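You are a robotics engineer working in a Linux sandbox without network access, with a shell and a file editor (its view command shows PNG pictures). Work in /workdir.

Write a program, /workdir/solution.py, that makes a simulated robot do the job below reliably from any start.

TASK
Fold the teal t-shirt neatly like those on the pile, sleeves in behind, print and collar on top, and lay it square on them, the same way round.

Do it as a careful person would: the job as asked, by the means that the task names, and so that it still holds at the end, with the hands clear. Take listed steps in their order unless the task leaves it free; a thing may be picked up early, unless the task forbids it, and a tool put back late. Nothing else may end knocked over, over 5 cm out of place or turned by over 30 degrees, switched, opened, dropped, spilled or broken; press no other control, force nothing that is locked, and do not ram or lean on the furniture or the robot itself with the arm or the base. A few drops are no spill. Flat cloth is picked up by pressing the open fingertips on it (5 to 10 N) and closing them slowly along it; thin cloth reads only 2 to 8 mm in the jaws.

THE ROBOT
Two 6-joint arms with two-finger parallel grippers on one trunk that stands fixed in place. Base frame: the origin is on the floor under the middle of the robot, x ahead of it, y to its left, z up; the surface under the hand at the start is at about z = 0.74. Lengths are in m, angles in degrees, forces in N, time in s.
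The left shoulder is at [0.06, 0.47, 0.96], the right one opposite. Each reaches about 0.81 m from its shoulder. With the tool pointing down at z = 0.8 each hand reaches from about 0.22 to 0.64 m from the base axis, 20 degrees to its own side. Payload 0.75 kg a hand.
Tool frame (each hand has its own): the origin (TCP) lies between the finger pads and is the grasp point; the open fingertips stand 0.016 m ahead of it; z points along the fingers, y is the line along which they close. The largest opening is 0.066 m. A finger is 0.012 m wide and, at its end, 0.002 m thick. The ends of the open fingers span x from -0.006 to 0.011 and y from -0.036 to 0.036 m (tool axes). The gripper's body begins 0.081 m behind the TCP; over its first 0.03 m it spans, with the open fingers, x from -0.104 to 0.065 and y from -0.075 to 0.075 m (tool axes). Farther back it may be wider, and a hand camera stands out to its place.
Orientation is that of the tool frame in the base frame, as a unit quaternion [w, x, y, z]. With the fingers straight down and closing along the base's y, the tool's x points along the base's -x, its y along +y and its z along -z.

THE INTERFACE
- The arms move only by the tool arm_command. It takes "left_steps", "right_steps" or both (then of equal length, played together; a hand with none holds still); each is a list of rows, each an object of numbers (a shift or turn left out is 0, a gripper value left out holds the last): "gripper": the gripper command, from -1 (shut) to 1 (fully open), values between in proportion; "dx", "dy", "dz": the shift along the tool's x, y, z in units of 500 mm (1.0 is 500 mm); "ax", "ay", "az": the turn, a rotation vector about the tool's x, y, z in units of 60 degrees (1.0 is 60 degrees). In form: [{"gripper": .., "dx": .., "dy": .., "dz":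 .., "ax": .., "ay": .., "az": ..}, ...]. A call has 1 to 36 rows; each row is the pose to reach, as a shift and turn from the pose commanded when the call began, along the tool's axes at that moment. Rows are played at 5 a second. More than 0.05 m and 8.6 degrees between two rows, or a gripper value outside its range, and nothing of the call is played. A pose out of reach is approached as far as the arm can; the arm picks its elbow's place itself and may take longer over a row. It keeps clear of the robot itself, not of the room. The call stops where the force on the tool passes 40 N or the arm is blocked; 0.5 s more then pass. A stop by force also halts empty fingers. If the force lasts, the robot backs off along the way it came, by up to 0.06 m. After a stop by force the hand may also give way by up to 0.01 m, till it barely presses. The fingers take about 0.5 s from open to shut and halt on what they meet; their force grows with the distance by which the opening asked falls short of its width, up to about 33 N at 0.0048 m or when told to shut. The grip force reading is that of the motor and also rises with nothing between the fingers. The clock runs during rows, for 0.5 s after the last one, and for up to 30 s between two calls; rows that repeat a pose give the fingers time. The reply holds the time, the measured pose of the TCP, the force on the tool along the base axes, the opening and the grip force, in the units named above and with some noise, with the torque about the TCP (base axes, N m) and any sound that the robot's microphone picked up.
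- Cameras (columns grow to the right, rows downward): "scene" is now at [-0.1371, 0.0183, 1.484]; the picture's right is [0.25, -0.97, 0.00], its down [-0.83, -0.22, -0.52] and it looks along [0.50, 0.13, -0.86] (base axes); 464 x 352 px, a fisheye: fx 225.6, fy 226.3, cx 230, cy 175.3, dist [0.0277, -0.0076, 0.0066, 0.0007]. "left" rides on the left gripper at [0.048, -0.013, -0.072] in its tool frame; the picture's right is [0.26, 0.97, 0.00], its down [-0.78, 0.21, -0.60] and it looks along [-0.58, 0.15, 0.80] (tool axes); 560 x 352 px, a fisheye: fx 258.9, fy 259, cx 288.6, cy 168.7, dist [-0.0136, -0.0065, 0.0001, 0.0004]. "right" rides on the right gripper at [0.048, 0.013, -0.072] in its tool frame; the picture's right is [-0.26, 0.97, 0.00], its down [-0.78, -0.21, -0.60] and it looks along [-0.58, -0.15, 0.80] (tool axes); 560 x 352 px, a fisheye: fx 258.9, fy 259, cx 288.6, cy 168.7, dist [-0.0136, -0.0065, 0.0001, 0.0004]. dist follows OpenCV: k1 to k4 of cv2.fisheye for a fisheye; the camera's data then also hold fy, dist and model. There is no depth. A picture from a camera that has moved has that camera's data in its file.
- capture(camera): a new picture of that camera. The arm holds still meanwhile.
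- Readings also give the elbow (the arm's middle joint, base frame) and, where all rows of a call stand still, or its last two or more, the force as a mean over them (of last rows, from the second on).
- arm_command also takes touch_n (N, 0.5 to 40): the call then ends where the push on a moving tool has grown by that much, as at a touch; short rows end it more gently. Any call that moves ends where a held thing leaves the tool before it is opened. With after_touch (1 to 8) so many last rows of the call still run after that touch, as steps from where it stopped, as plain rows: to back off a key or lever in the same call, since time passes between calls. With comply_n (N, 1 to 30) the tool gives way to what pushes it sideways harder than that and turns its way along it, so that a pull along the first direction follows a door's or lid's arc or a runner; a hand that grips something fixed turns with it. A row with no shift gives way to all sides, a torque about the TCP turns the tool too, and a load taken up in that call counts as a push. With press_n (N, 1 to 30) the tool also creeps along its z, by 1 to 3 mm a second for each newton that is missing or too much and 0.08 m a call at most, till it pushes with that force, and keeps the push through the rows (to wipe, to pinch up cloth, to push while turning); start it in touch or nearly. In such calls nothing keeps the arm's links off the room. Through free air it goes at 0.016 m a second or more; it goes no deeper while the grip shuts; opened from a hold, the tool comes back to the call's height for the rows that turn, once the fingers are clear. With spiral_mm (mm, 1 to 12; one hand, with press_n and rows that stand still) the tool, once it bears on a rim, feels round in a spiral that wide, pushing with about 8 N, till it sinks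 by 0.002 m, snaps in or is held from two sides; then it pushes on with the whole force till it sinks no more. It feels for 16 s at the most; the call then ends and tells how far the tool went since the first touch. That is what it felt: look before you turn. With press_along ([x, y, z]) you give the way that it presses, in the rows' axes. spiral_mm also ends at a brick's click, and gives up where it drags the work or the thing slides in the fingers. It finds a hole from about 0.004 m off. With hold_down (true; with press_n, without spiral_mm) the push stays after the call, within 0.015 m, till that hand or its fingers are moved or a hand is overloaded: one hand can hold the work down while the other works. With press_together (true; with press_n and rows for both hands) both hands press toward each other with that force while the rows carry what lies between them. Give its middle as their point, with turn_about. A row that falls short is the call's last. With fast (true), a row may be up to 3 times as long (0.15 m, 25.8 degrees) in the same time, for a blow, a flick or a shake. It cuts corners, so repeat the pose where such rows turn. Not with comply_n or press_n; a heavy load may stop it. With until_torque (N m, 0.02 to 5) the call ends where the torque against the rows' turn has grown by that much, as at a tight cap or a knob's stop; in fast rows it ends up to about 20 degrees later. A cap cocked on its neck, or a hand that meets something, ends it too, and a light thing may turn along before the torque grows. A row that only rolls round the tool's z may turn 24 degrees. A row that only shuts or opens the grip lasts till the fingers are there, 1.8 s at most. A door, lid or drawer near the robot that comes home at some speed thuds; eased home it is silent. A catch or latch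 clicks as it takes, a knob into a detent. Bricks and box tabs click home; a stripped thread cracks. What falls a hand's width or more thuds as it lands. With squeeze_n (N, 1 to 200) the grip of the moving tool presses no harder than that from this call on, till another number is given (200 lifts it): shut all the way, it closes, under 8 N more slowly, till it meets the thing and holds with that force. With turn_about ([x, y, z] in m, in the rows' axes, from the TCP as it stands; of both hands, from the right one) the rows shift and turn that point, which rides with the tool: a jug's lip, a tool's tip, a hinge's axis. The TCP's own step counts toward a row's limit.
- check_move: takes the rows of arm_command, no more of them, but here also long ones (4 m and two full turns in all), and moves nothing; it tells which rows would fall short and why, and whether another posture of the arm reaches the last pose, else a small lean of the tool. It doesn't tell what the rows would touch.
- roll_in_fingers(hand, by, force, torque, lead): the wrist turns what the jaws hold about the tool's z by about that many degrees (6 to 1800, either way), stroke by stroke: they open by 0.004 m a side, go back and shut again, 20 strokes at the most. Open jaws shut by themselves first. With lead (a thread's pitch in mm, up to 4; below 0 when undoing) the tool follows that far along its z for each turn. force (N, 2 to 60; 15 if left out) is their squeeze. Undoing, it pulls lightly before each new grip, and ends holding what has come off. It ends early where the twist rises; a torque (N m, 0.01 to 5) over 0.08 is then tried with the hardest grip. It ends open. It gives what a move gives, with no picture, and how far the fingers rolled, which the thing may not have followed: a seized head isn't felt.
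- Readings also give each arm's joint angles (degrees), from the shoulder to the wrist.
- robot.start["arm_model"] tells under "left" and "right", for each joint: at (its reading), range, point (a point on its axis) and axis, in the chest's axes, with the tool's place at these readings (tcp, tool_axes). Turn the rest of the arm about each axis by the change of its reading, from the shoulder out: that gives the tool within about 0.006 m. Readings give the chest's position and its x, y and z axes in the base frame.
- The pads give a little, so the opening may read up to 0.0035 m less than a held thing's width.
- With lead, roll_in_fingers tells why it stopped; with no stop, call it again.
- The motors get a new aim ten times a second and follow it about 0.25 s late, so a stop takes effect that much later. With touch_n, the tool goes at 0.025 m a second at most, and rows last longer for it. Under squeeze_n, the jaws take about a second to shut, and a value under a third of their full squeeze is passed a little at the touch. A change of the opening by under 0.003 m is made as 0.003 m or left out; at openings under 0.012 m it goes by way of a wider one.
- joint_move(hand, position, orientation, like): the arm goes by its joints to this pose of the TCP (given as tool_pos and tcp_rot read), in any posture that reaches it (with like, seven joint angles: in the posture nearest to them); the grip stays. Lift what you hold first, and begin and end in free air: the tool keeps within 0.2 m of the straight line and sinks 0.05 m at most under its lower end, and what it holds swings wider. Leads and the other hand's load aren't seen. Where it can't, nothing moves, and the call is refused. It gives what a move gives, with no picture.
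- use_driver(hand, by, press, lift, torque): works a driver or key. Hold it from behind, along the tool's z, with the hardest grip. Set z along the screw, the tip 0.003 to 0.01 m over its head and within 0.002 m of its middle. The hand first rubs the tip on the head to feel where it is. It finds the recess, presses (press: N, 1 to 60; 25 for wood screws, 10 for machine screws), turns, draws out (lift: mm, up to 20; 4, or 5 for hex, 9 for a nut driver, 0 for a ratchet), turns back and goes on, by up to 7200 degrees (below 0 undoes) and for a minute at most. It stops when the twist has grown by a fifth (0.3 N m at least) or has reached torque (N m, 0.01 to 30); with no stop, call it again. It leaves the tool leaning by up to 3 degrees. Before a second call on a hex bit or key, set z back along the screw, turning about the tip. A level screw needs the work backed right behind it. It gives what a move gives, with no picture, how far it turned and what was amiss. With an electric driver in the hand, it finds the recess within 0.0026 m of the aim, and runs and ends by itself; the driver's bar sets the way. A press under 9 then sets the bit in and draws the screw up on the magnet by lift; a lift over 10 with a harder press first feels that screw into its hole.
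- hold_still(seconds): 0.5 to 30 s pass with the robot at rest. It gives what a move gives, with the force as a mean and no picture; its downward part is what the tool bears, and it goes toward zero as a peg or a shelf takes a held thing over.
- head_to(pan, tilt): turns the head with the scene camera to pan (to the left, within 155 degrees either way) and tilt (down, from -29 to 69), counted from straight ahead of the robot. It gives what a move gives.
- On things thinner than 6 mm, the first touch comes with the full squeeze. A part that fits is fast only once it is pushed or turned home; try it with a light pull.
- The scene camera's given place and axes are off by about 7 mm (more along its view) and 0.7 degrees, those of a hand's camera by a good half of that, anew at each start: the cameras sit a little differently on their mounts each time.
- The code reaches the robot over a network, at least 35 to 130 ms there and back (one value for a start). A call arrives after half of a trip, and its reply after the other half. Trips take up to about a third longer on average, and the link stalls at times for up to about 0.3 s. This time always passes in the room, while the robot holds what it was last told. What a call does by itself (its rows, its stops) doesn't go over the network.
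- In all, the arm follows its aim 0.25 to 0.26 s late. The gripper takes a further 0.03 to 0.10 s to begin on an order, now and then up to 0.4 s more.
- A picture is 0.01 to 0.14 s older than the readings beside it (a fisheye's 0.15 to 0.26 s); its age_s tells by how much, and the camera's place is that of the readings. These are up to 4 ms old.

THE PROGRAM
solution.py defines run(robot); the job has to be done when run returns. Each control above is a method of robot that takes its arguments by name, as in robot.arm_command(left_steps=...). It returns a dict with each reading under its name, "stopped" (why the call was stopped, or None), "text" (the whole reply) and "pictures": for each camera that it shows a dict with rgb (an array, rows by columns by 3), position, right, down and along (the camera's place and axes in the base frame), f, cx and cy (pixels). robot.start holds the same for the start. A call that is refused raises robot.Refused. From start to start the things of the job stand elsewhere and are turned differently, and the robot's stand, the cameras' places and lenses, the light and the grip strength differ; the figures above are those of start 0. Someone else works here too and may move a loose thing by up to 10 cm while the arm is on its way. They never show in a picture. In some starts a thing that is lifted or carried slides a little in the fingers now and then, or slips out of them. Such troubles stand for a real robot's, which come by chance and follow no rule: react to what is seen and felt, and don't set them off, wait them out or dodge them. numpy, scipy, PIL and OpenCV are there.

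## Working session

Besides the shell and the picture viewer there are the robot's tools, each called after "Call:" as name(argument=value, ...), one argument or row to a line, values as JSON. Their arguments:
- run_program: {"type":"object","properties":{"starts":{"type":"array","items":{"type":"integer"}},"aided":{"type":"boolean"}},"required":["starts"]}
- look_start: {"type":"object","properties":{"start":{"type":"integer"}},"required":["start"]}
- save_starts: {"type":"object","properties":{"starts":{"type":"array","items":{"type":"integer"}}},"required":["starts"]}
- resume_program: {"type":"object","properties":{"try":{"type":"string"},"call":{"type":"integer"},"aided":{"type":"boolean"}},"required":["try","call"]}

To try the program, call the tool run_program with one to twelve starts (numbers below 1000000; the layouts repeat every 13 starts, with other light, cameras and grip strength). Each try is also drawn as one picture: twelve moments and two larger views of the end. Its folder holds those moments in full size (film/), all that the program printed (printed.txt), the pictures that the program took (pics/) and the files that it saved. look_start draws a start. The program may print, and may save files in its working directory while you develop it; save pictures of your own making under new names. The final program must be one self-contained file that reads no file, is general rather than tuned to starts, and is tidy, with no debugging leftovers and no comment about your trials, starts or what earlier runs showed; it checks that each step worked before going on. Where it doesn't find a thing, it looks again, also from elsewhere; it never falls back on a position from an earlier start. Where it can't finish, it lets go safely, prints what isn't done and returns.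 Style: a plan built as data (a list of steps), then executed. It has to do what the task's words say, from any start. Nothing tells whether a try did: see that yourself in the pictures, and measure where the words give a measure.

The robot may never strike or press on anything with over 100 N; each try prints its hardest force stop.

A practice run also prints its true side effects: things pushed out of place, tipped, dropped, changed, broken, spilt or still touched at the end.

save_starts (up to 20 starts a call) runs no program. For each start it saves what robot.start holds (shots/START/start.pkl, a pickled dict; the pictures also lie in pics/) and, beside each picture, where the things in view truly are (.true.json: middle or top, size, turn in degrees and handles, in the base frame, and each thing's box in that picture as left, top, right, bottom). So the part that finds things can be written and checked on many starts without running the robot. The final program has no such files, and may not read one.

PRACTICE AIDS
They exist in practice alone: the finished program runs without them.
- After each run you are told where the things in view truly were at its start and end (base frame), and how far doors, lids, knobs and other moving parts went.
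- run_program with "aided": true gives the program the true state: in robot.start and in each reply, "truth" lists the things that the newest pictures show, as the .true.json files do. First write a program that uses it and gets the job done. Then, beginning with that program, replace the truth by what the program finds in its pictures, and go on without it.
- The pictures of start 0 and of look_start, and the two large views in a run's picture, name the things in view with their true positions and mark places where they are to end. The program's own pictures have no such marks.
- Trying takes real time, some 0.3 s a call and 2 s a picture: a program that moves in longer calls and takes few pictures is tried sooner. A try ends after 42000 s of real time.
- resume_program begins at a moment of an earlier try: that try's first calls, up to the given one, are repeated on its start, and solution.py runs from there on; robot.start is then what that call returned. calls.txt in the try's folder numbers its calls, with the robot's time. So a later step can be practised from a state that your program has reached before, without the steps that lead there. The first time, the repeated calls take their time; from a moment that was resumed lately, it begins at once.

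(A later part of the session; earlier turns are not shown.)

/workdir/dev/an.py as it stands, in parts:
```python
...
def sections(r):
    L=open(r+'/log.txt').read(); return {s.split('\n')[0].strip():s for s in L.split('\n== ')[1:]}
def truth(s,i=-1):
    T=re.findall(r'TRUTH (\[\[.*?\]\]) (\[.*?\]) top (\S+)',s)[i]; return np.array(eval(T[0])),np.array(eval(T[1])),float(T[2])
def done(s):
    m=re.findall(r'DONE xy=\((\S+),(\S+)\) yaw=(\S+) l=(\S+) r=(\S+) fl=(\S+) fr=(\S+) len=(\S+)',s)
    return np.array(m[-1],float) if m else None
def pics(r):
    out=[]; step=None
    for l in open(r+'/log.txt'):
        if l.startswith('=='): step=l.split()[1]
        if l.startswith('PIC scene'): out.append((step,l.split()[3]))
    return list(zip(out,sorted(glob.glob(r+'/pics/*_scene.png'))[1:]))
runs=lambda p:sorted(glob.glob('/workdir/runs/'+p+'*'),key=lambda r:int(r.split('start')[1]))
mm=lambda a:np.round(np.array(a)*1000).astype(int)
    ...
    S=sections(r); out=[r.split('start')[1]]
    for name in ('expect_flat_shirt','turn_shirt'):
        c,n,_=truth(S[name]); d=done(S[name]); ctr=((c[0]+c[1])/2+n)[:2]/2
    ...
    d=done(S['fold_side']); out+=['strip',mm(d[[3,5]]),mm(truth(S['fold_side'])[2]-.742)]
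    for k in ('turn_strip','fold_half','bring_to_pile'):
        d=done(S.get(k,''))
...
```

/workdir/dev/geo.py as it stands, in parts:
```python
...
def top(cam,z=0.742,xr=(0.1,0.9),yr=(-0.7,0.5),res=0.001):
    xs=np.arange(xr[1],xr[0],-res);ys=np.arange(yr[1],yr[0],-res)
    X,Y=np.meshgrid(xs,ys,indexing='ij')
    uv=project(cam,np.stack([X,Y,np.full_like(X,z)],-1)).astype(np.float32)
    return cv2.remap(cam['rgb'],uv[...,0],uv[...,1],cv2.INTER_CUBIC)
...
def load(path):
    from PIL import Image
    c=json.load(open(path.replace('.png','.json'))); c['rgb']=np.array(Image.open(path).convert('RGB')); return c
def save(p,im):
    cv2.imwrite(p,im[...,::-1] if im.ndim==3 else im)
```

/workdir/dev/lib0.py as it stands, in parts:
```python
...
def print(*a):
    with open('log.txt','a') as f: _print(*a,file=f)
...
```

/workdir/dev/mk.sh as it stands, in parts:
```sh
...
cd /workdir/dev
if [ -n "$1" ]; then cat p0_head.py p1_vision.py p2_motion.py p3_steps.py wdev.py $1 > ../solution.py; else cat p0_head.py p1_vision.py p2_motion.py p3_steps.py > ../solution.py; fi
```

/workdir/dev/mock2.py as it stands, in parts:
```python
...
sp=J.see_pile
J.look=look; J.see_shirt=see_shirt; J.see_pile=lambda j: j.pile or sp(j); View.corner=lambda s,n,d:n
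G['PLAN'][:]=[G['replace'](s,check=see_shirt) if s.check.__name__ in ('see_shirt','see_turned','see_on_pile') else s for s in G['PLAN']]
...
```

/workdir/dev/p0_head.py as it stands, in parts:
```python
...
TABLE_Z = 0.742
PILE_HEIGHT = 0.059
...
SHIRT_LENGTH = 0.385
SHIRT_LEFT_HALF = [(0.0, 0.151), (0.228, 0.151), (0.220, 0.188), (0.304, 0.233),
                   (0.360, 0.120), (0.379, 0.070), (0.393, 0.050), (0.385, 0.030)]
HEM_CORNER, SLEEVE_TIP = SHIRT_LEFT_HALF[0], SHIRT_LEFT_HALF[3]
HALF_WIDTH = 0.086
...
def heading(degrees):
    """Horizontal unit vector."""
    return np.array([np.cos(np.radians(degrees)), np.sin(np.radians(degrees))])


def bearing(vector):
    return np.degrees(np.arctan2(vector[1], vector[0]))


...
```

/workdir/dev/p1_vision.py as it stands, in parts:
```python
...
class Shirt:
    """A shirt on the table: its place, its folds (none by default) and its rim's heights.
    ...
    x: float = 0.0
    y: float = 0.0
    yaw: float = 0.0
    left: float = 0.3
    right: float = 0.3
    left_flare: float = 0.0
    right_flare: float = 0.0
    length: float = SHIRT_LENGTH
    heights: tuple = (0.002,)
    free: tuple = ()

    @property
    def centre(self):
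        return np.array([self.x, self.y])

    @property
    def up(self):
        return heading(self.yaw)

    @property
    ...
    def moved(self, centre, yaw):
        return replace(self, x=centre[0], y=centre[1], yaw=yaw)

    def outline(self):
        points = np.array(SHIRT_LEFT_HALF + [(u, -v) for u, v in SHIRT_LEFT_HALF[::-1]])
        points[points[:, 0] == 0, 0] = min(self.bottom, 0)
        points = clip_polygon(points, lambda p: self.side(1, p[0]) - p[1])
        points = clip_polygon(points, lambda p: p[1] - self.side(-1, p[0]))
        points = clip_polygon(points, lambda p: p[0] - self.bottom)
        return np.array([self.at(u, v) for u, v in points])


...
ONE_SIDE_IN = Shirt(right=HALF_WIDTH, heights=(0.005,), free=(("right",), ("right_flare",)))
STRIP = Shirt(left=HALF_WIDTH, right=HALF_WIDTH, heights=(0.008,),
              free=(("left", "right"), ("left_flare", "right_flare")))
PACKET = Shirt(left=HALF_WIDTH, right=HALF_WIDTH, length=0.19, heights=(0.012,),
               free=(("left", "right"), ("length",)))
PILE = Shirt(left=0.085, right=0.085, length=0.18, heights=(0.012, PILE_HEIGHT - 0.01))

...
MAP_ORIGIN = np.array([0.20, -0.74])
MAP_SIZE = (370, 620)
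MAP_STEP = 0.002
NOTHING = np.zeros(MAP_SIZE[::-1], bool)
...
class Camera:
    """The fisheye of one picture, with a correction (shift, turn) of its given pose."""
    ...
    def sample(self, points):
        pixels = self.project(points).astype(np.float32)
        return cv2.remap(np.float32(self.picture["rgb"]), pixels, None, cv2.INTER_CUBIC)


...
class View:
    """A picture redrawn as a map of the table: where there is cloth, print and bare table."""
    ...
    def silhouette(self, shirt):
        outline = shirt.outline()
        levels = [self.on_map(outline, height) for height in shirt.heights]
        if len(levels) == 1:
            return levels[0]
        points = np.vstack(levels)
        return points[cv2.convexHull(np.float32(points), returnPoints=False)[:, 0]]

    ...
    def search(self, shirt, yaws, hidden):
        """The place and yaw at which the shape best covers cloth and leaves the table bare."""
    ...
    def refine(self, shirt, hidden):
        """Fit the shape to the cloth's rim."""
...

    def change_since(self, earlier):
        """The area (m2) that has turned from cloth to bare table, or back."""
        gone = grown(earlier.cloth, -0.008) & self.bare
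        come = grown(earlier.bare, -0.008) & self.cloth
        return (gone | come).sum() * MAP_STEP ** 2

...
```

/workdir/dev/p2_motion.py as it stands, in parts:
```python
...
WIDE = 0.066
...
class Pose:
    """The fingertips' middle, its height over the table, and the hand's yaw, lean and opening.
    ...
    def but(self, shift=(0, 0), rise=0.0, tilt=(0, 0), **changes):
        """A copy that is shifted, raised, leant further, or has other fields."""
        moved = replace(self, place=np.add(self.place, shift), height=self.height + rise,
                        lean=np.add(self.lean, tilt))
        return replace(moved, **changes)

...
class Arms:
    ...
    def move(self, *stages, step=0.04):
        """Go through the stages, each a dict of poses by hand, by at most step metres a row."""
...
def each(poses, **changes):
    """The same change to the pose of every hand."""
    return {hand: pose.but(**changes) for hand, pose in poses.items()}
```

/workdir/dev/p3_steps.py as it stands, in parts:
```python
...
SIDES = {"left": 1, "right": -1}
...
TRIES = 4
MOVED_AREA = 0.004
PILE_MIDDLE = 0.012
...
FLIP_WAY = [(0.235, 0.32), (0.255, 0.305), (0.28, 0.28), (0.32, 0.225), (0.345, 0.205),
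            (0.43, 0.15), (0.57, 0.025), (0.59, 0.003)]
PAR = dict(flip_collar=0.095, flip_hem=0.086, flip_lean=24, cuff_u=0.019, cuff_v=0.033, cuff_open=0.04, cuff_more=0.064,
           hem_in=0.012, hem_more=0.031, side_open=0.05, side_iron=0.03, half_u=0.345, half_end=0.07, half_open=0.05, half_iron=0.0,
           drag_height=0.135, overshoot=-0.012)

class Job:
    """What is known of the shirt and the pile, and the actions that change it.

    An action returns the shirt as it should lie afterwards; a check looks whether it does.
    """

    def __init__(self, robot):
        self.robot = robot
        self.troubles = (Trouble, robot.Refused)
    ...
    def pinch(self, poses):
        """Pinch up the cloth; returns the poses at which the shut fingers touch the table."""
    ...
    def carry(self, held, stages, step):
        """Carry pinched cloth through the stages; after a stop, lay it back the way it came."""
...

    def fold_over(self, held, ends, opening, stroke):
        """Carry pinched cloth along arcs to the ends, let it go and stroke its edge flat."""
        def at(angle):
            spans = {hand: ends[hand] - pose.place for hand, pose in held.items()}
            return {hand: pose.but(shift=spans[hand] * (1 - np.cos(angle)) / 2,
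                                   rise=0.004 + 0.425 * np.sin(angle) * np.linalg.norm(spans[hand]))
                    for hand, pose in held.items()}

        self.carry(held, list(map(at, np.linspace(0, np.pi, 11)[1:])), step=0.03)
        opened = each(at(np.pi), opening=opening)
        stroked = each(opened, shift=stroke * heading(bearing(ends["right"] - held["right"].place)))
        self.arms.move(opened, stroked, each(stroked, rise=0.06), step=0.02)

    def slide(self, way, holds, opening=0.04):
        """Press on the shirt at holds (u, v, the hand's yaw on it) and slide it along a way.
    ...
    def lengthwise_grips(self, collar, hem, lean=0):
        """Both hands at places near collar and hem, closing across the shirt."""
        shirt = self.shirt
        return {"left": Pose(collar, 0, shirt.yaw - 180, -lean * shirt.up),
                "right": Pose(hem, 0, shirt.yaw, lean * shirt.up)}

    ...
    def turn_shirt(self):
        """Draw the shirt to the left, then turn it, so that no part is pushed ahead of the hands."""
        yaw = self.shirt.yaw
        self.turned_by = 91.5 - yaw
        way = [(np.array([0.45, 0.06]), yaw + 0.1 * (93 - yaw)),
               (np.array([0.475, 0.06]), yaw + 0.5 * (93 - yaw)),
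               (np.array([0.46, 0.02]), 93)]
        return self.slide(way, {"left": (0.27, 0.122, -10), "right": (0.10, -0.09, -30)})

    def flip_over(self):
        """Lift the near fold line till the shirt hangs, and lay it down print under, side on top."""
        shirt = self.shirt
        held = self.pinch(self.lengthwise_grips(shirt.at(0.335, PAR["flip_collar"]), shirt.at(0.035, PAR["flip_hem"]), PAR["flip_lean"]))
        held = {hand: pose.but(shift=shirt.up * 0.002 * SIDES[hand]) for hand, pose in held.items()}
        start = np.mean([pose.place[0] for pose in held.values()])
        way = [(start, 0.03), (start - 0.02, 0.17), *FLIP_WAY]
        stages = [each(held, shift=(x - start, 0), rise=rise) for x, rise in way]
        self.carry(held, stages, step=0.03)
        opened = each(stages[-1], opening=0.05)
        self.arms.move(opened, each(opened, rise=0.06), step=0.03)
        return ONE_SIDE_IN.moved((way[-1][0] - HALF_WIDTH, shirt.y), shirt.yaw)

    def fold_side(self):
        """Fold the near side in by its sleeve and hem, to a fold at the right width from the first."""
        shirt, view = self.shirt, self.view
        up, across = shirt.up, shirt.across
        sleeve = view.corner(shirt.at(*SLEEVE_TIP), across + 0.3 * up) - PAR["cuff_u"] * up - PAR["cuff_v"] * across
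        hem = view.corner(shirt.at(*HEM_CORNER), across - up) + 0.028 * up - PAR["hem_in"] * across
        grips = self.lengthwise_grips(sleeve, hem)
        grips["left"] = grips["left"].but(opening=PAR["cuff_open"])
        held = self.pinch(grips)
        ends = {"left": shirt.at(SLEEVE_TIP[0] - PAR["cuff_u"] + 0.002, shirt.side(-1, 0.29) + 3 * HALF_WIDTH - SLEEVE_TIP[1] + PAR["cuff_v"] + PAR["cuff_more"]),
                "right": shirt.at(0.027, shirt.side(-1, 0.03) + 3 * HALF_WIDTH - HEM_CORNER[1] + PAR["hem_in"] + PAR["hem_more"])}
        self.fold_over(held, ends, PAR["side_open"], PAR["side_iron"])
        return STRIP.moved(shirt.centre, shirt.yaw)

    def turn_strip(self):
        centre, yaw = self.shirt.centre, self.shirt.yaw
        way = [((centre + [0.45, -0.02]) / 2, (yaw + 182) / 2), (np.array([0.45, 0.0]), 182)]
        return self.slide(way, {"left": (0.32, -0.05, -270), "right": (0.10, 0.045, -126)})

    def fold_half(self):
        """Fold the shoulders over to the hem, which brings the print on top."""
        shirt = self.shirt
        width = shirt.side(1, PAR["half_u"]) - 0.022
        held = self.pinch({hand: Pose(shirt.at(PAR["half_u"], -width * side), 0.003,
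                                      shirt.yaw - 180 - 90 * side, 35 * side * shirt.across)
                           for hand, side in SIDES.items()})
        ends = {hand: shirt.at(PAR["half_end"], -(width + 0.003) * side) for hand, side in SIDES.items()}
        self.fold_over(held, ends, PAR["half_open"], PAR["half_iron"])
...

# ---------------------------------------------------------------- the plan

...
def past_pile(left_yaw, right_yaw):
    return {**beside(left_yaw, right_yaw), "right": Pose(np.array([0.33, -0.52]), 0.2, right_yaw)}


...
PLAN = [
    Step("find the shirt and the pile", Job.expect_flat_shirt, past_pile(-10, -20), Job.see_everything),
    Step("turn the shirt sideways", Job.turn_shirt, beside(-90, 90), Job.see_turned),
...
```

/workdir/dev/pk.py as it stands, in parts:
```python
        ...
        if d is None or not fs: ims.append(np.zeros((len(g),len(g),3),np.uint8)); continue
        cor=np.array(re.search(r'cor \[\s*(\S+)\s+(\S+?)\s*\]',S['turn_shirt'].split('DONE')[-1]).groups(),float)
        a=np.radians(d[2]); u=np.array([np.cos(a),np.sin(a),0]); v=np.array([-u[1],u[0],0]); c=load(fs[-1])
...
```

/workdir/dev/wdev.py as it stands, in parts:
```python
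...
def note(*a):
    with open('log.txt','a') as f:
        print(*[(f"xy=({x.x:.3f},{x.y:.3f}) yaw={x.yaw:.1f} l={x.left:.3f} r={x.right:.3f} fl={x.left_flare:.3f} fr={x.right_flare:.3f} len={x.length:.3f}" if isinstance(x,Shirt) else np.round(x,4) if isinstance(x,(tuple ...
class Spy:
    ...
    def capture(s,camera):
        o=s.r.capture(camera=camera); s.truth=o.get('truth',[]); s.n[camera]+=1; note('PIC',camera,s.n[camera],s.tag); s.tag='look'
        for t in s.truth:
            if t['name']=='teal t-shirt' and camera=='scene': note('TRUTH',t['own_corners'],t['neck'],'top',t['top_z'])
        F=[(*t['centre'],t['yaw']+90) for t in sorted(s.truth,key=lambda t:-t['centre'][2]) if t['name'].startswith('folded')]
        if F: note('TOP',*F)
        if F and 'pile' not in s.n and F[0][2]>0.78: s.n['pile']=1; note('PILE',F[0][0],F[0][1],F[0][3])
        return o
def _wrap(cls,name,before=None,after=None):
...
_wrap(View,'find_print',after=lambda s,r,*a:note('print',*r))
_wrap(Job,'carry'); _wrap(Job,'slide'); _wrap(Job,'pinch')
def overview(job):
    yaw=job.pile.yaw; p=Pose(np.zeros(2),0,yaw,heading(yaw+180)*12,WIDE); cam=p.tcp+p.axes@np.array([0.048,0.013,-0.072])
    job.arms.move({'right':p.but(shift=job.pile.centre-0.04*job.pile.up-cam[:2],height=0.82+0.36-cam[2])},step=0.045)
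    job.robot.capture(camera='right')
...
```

View /workdir/dev/t.png

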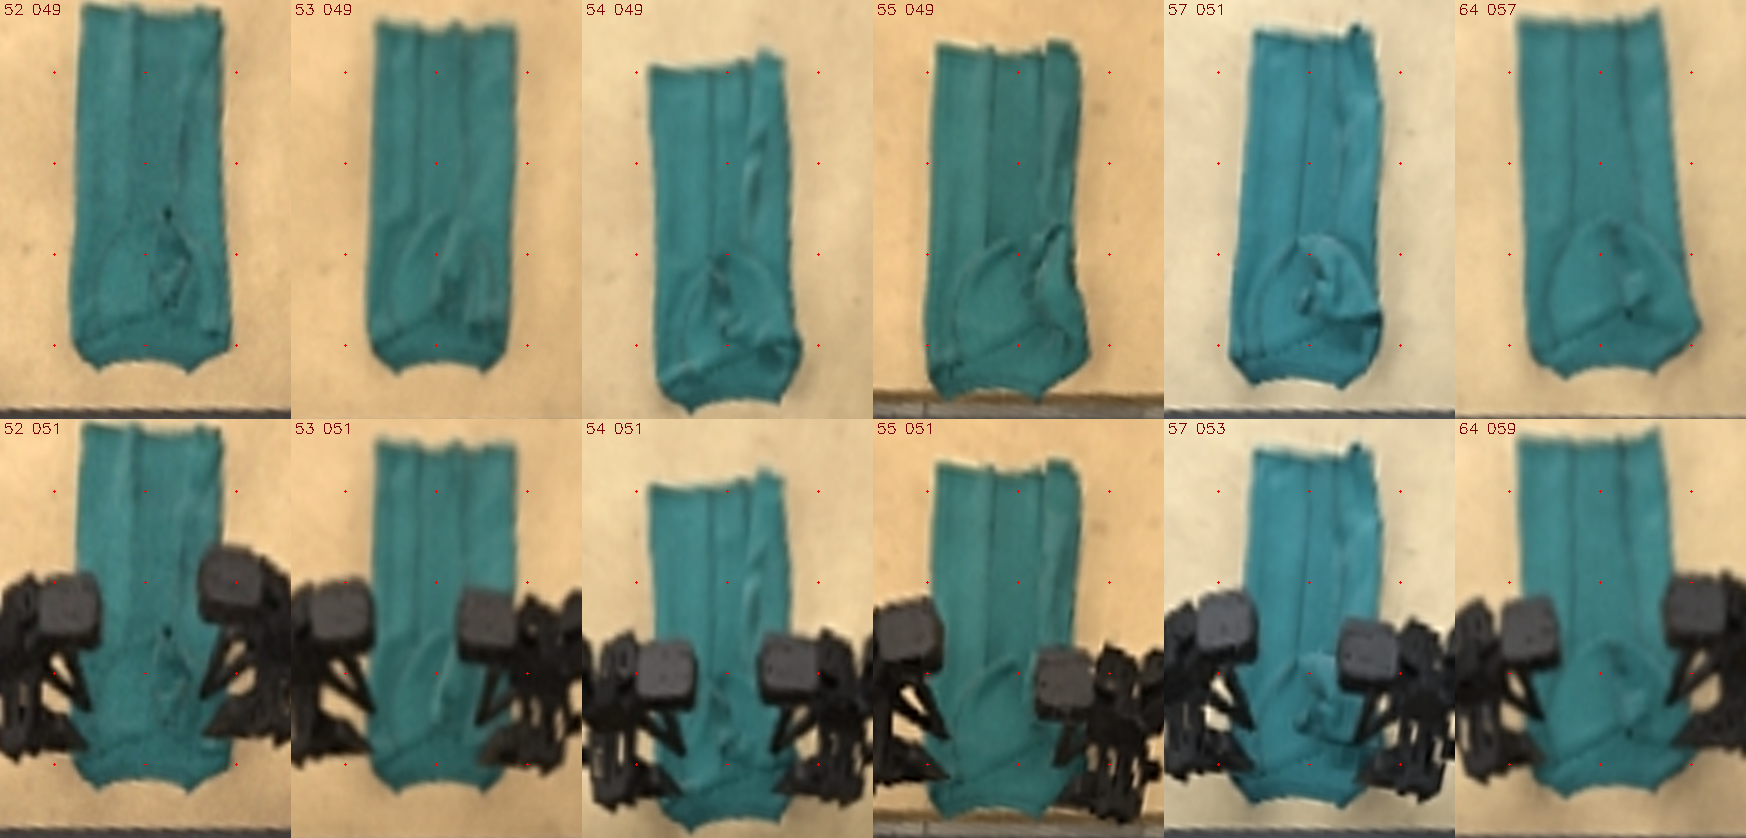

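```bash
cd /workdir/dev
python3 -c "
import json
print(json.load(open('/workdir/shots/0/pics/000_scene.true.json'))['things'][:2])"
python3 - <<'E'
s=open('p1_vision.py').read()
s=s.replace('''    heights: tuple = (0.002,)
    free: tuple = ()
''','''    heights: tuple = (0.002,)
    half_outline: tuple = SHIRT_LEFT_HALF
    free: tuple = ()
''')
s=s.replace('''        points = np.array(SHIRT_LEFT_HALF + [(u, -v) for u, v in SHIRT_LEFT_HALF[::-1]])
''','''        points = np.array([*self.half_outline, *((u, -v) for u, v in self.half_outline[::-1])])
''')
s=s.replace('''              free=(("left", "right"), ("left_flare", "right_flare")))
PACKET = Shirt(left=HALF_WIDTH, right=HALF_WIDTH, length=0.19, heights=(0.012,),
               free=(("left", "right"), ("length",)))
''','''              free=(("left", "right"), ("left_flare", "right_flare"), ("length",)))
PACKET = Shirt(left=HALF_WIDTH, right=HALF_WIDTH, length=0.175, heights=(0.006, 0.018),
               half_outline=((0.0, 0.15), (SHIRT_LENGTH, 0.15)), free=(("left", "right"), ("length",)))
''')
s=s.replace('''    def change_since(''','''    def edge(self, near, direction):
        """The point of the cloth's rim that lies from a place in a direction, or just behind it."""
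        offsets = self.rim - near
        ahead, aside = offsets @ direction, offsets @ heading(bearing(direction) + 90)
        close = (abs(ahead) < 0.03) & (abs(aside) < 0.008)
        return near + direction * (np.median(ahead[close]) if close.any() else 0)

    def change_since(''')
open('p1_vision.py','w').write(s)
s=open('p0_head.py').read()
s=s.replace('''SHIRT_LEFT_HALF = [(0.0, 0.151), (0.228, 0.151), (0.220, 0.188), (0.304, 0.233),
                   (0.360, 0.120), (0.379, 0.070), (0.393, 0.050), (0.385, 0.030)]''','''SHIRT_LEFT_HALF = ((0.0, 0.151), (0.228, 0.151), (0.220, 0.188), (0.304, 0.233),
                   (0.360, 0.120), (0.379, 0.070), (0.393, 0.050), (0.385, 0.030))''')
open('p0_head.py','w').write(s)

s=open('p3_steps.py').read()
a=s.index('PAR = dict('); b=s.index('class Job:')
s=s[:a]+'''PAR = dict(flip_collar=0.093, flip_hem=0.089, flip_lean=24, flip_open=0.036, cuff_u=0.019, cuff_v=0.033, cuff_shift=0.002, cuff_more=0.064,
           hem_in=0.012, hem_more=0.046, side_rise=0.004, side_open=0.05, side_iron=0.03,
           half_u=0.338, half_grip=0.055, half_in=0.02, half_end=0.085, half_rise=0.014, half_open=0.04, half_iron=0.0,
           drag_height=0.15, overshoot=0.0)


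'''+s[b:]
s=s.replace('MOVED_AREA = 0.004','MOVED_AREA = 0.0005')
s=s.replace('''    def fold_over(self, held, ends, opening, stroke):''','''    def fold_over(self, held, ends, rise, opening, stroke):''')
s=s.replace('''                                   rise=0.004 + 0.425 * np.sin(angle) * np.linalg.norm(spans[hand]))''','''                                   rise=0.004 + (rise - 0.004) * (angle / np.pi) ** 3 + 0.425 * np.sin(angle) * np.linalg.norm(spans[hand]))''')
s=s.replace('''{"left": (0.27, 0.122, -10), "right"''','''{"left": (0.27, 0.122, -40), "right"''')
s=s.replace("past_pile(-10, -20)","past_pile(-35, -20)")
a=s.index('    def flip_over(self):'); b=s.index('# ---------------------------------------------------------------- the plan')
s=s[:a]+'''    def flip_over(self):
        """Lift the near fold line till the shirt hangs, and lay it down print under, side on top."""
        shirt = self.shirt
        grips = self.lengthwise_grips(shirt.at(0.335, PAR["flip_collar"]), shirt.at(0.035, PAR["flip_hem"]), PAR["flip_lean"])
        held = self.pinch(each(grips, opening=PAR["flip_open"]))
        span = np.linalg.norm(held["left"].place - held["right"].place) + 0.004
        middle = (held["left"].place + held["right"].place) / 2

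        def at(x, rise):
            return {hand: pose.but(place=np.array([x, middle[1] + SIDES[hand] * span / 2]), rise=rise)
                    for hand, pose in held.items()}

        stages = [each(held, rise=0.03), at(middle[0] - 0.02, 0.17), *(at(x, rise) for x, rise in FLIP_WAY)]
        self.carry(held, stages, step=0.03)
        opened = each(stages[-1], opening=0.05)
        self.arms.move(opened, each(opened, rise=0.06), step=0.03)
        return ONE_SIDE_IN.moved((FLIP_WAY[-1][0] - HALF_WIDTH, shirt.y), 90)

    def fold_side(self):
        """Fold the near side in by its sleeve and hem, to a fold at the right width from the first."""
        shirt, view = self.shirt, self.view
        up, across = shirt.up, shirt.across
        sleeve = view.corner(shirt.at(*SLEEVE_TIP), across + 0.3 * up) - PAR["cuff_u"] * up - PAR["cuff_v"] * across
        hem = view.corner(shirt.at(*HEM_CORNER), across - up) + 0.028 * up - PAR["hem_in"] * across
        held = self.pinch(self.lengthwise_grips(sleeve, hem))
        ends = {"left": shirt.at(SLEEVE_TIP[0] - PAR["cuff_u"] + PAR["cuff_shift"], shirt.side(-1, 0.29) + 3 * HALF_WIDTH - SLEEVE_TIP[1] + PAR["cuff_v"] + PAR["cuff_more"]),
                "right": shirt.at(0.027, shirt.side(-1, 0.03) + 3 * HALF_WIDTH - HEM_CORNER[1] + PAR["hem_in"] + PAR["hem_more"])}
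        self.fold_over(held, ends, PAR["side_rise"], PAR["side_open"], PAR["side_iron"])
        return STRIP.moved(shirt.centre, shirt.yaw)

    def turn_strip(self):
        centre, yaw = self.shirt.centre, self.shirt.yaw
        way = [((centre + [0.45, -0.02]) / 2, (yaw + 182) / 2), (np.array([0.445, 0.0]), 182)]
        return self.slide(way, {"left": (0.32, -0.05, -270), "right": (0.10, 0.045, -126)})

    def fold_half(self):
        """Fold the shoulders over to the hem, which brings the print on top."""
        shirt, grips, ends = self.shirt, {}, {}
        for hand, side in SIDES.items():
            outward = -side * shirt.across
            edge = self.view.edge(shirt.at(PAR["half_u"] - 0.015, shirt.side(-side, PAR["half_u"])), outward)
            place = edge + 0.015 * shirt.up - PAR["half_in"] * outward
            grips[hand] = Pose(place, 0.003, shirt.yaw - 180 - 90 * side, -35 * outward, PAR["half_grip"])
            ends[hand] = place + 0.003 * outward - (PAR["half_u"] - shirt.bottom - PAR["half_end"]) * shirt.up
        self.fold_over(self.pinch(grips), ends, PAR["half_rise"], PAR["half_open"], PAR["half_iron"])
        return replace(PACKET.moved(shirt.at(0.12, 0), shirt.yaw - 180), left=shirt.left, right=shirt.right)

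    def bring_to_pile(self):
        """Slide the packet to where its diagonal points at the pile's."""
        pile, shirt = self.pile, self.shirt
        goal = pile.centre + pile.up * (0.22 + PILE_MIDDLE) + pile.across * 0.195
        hold = (shirt.bottom + 0.07, 0, 25)
        return self.slide([(goal, pile.yaw + 0.1 * (pile.yaw - shirt.yaw))], {"right": hold}, opening=WIDE)

    def draw_on_pile(self):
        """Pinch the packet's nearest corner, lift it and draw the packet over the pile."""
        pile, shirt = self.pile, self.shirt
        inward = heading(shirt.yaw + 42)
        corner = self.view.corner(shirt.at(shirt.bottom, -shirt.right), -inward)
        held = self.pinch({"right": Pose(corner + inward * 0.012, 0.003, bearing(inward) - 90, opening=0.06)})
        back = heading(pile.yaw + 42)
        goal = pile.centre + pile.up * (PILE_MIDDLE - 0.095) - pile.across * shirt.right + back * (0.021 - PAR["overshoot"])
        end = {"right": Pose(goal, PILE_HEIGHT + 0.016, bearing(back) - 90, opening=0)}
        high = PAR["drag_height"]
        self.carry(held, [each(held, height=0.04), each(held, height=high), each(end, shift=back * 0.07, height=high), end], step=0.02)
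        self.arms.move(each(end, opening=0.03), each(end, opening=0.03, height=0.16))
        return shirt.moved(pile.centre, pile.yaw)


'''+s[b:]
open('p3_steps.py','w').write(s)
s=open('wdev.py').read()
s=s.replace("_wrap(Job,'carry');","_wrap(View,'edge',after=lambda s,r,near,d:note('edge',r,round(float((r-near)@d),4)))\n_wrap(Job,'carry');")
s=s.replace("def overview(job):","""def closeup(job,r):
    job.robot.capture(camera='left')
_wrap(Job,'fold_over',after=lambda s,r,*a:closeup(s,r))
def overview(job):""")
s=s.replace("p=Pose(np.zeros(2),0,yaw,heading(yaw+180)*12,WIDE)","p=Pose(np.zeros(2),0,yaw,heading(yaw+180)*18,WIDE)")
s=s.replace("job.pile.centre-0.04*job.pile.up-cam[:2]","job.pile.centre-0.0*job.pile.up-0.02*job.pile.across-cam[:2]")
open('wdev.py','w').write(s)
E
cat > v14.py <<'E'
def variant(k):
    PAR.update([dict(),dict(cuff_u=0.003,cuff_v=0.04),dict(cuff_shift=0.017)][k%3])
    PAR.update([dict(),dict(side_rise=0.016,side_open=0.04),dict(side_rise=0.03,side_open=0.04,side_iron=0.04,cuff_more=0.06),dict(side_rise=0.045,side_open=0.04,side_iron=0.0,cuff_more=0.062)][k%4])
    PAR.update([dict(),dict(half_u=0.338,half_grip=0.04,half_end=0.075)][k//2%2])
    PAR.update([dict(),dict(half_rise=0.035,half_iron=0.015)][k//6%2])
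    PAR.update(drag_height=(0.15,0.17)[k%2])
E
./mk.sh v14.py; sed -i 's/View.corner=lambda s,n,d:n/View.corner=View.edge=lambda s,n,d:n/' mock2.py; python3 mock2.py 0 1 2 3 4 5 6 7 8 9 10 11 12 2>&1 | grep -v "^The shirt lies" | cut -c1-220
cat > tf.py <<'E'
import json,glob,sys,re,time,numpy as np,cv2
exec(open('p0_head.py').read()+open('p1_vision.py').read()+open('p2_motion.py').read())
from geo import load,save
from an import *
for r in runs(sys.argv[1]):
    S=sections(r); P=pics(r); cor=np.zeros(6); cor[:2]=np.array(re.search(r'cor \[\s*(\S+)\s+(\S+?)\s*\]',S['turn_shirt'].split('DONE')[-1]).groups(),float); out=[r[-2:]]
    for k,M in (('turn_strip',STRIP),('bring_to_pile',PACKET)):
        d=done(S.get(k,''))
        if d is None: continue
        v=View(Camera(load([f for t,f in P if t==(k,'look')][-1]),cor)); hid=np.zeros_like(NOTHING); s=v.refine(M.moved(d[:2],d[2]),hid); t=truth(S[k])
        out+=[mm([s.left,s.left_flare,s.length])]
        if M is STRIP: out+=['neck',mm(s.at(.385,0)-t[1][:2]),'hem',mm(s.at(s.bottom,0)[0]-t[0][:2,0].mean()),[mm((v.edge(s.at(.323,s.side(q,.338)),q*s.across)-s.at(.323,s.side(q,.338)))@s.across*q).item() for q in (1,-1)]]
        else:
            c=s.at(s.bottom,-s.right); o=Shirt(x=d[0],y=d[1],yaw=d[2],left=d[3],right=d[3],length=d[7]); w=heading(s.yaw+42); k=v.corner(c,-w)
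            out+=[round(s.yaw-d[2],1),'corner',mm([(k-c)@w,(k-o.at(o.bottom,-o.right))@w,(k-c)@heading(s.yaw+132)])]
    print(*out)
E
python3 tf.py 013
```

```text
[{'name': 'teal t-shirt', 'centre': [0.423, 0.035, 0.742], 'corners': [[0.567, -0.171, 0.743], [0.476, 0.281, 0.743], [0.192, 0.142, 0.742], [0.252, -0.153, 0.742]], 'top_z': 0.749, 'own_corners': [[0.192, 0.142, 0.742], [0.252, -0.153, 0.742], [0.567, -0.171, 0.743], [0.476, 0.281, 0.743]], 'lies_open': 1.0, 'neck': [0.599, 0.071, 0.742], 'box': [205, 121, 311, 203]}, {'name': 'folded teal t-shirt', 'centre': [0.344, -0.401, 0.791], 'size': [0.18, 0.199, 0.02], 'yaw': -78.0, 'tilt': 0, 'foot_top_z': [0.781, 0.801], 'box': [339, 168, 385, 214]}]
0 time 96; The shirt lies folded on the pile.
1 time 95; The shirt lies folded on the pile.
2 time 93; The shirt lies folded on the pile.
3 time 96; The shirt lies folded on the pile.
4 time 94; The shirt lies folded on the pile.
5 time 98; The shirt lies folded on the pile.
6 time 95; The shirt lies folded on the pile.
7 time 96; The shirt lies folded on the pile.
8 time 94; The shirt lies folded on the pile.
9 time 93; The shirt lies folded on the pile.
10 time 93; The shirt lies folded on the pile.
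11 time 96; The shirt lies folded on the pile.
12 time 94; 
52 [ 81  36 385] neck [-2 -4] hem 25 [2, 3] [ 84   0 175] -0.0 corner [0 6 0]
53 [ 77   4 363] neck [ 1 17] hem -6 [0, 2] [ 80   0 175] -0.2 corner [ 16  24 -19]
54 [ 74   5 363] neck [6 6] hem 1 [0, 3] [ 81   0 175] 0.7 corner [0 3 0]
55 [ 80  17 361] neck [  7 -13] hem -5 [10, 2] [ 81   0 153] 0.2 corner [ 0 10  0]
56 [ 77  28 384] neck [-3  4] hem 14 [3, 1] [ 75   0 175] 0.2 corner [0 5 0]
57 [ 75  36 372] neck [-5 -9] hem 3 [5, 1] [ 91   0 170] -0.9 corner [0 2 0]
58 [ 78  27 371] neck [ 7 -6] hem 11 [9, 1] [ 76   0 175] 0.1 corner [0 4 0]
59 [ 75   2 374] neck [3 3] hem 14 [2, 0]
61 [ 80  43 378] neck [-2 -5] hem 10 [4, 2] [ 83   0 167] -0.4 corner [ 11  15 -14]
62 [ 80  50 378] neck [-2  1] hem 15 [1, 0] [ 84   0 173] 0.0 corner [0 4 0]
63 [ 79  14 386] neck [-3 -1] hem 14 [2, 1] [ 81   0 176] 0.1 corner [ 0 11  0]
64 [ 84  32 384] neck [-1  1] hem 13 [7, 0] [ 83   0 175] 0.2 corner [0 7 0]
```

```bash
cd /workdir/dev; cat > tm.py <<'E'
import json,glob,sys,re,time,numpy as np,cv2
exec(open('p0_head.py').read()+open('p1_vision.py').read()+open('p2_motion.py').read())
from geo import load,save
from an import *
# tm.py RUN step : picture with rim (red), not-bare tint, fitted shape (yellow)
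ims=[]; M={'bring_to_pile':PACKET,'fold_half':PACKET,'turn_strip':STRIP,'fold_side':STRIP,'flip_over':ONE_SIDE_IN}[sys.argv[2]]; H=0.14 if M is PACKET else 0.25; res=H/140
for r in runs(sys.argv[1]):
    S=sections(r); P=pics(r); k=sys.argv[2]; d=done(S.get(k,''))
    if d is None: continue
    cor=np.zeros(6); cor[:2]=np.array(re.search(r'cor \[\s*(\S+)\s+(\S+?)\s*\]',S['turn_shirt'].split('DONE')[-1]).groups(),float)
    cam=Camera(load([f for t,f in P if t==(k,'look')][-1]),cor); v=View(cam); s=v.refine(M.moved(d[:2],d[2]),NOTHING)
    g=np.arange(H,-H,-res); Q=d[:2]+np.dstack(np.meshgrid(g,g,indexing='ij'))
    im=cam.sample(np.dstack([Q,np.full(Q.shape[:2],TABLE_Z)])); im=np.uint8(np.clip(im*240/np.percentile(im,97),0,255))
    c=np.clip(np.int32(np.round((Q-MAP_ORIGIN)/MAP_STEP)),0,np.array(MAP_SIZE)-1); neither=~(v.bare|v.cloth)[c[...,1],c[...,0]]; im[neither,2]=255
    px=lambda p:np.int32((H-(p-d[:2]))/res)[...,::-1]
    for p in px(v.rim): cv2.circle(im,tuple(p.tolist()),1,(255,0,0),-1)
    cv2.polylines(im,[np.ascontiguousarray(px(v.silhouette(s)))],True,(255,255,0)); cv2.putText(im,f"{r.split('start')[1]} {2*s.left:.3f}x{s.length:.3f}",(3,14),0,0.5,(120,0,0)); ims.append(im)
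while len(ims)%6: ims.append(ims[0]*0)
save('t.png',np.vstack([np.hstack(ims[i:i+6]) for i in range(0,len(ims),6)]))
E
python3 tm.py 013 bring_to_pile
```

```text
(no output)
```

View /workdir/dev/t.png

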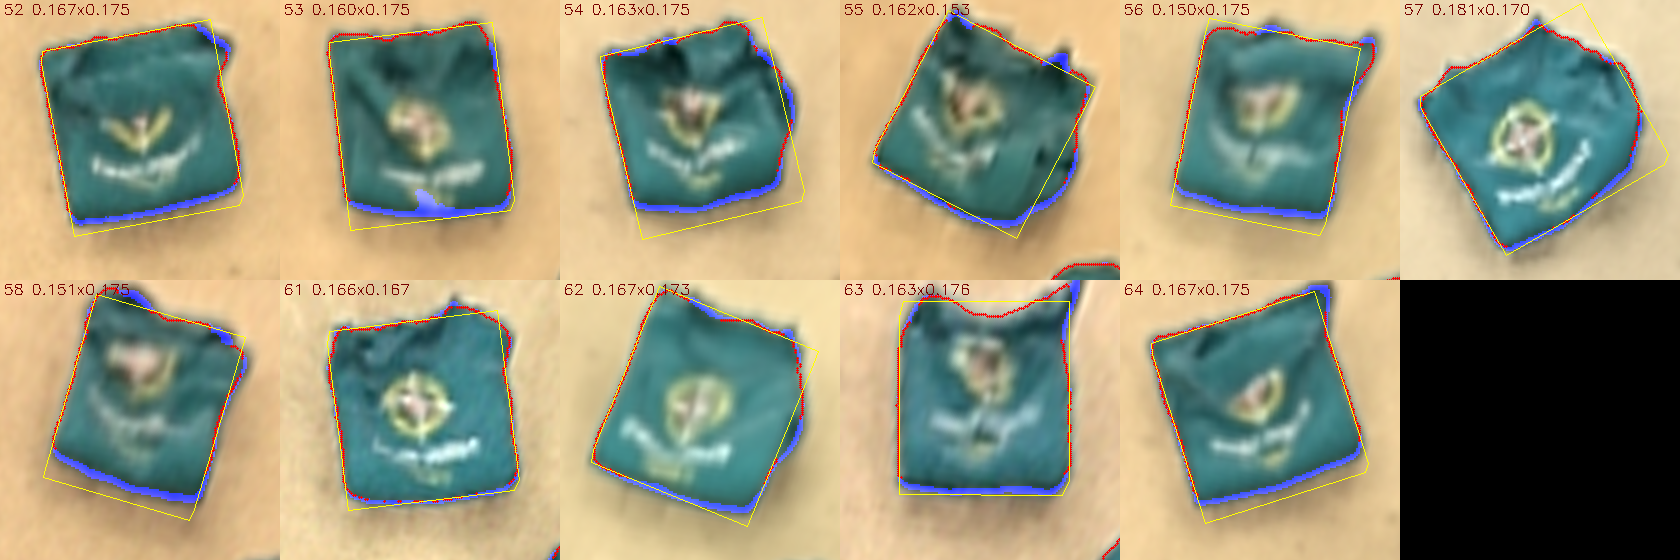

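```bash
cd /workdir; ls; ls dev; wc -l dev/p*.py
```

```text
dev
pics
runs
shots
solution.py
start0
all.png
an.py
cat.py
e1.py
e2.py
e3.py
e4.py
e5.py
e6.py
e7.py
fin.py
geo.py
lib0.py
mk.sh
mock.py
mock2.py
multi.py
old12
p0_head.py
p1_vision.py
p2_motion.py
p3_old_tuck.py
p3_steps.py
pf.py
pk.py
reach.py
sheet.py
sl.py
st.py
t.png
t2.png
t3.png
t4.png
t5.png
tc.py
tf.py
tm.py
tops.py
tp.py
tq.py
tv1.py
tv2.py
v10.py
v13.py
v14.py
w10.py
w9.py
wbase.py
wdev.py
x1.py
   55 dev/p0_head.py
  277 dev/p1_vision.py
  139 dev/p2_motion.py
  188 dev/p3_old_tuck.py
  346 dev/p3_steps.py
    8 dev/pf.py
   23 dev/pk.py
 1036 total
```

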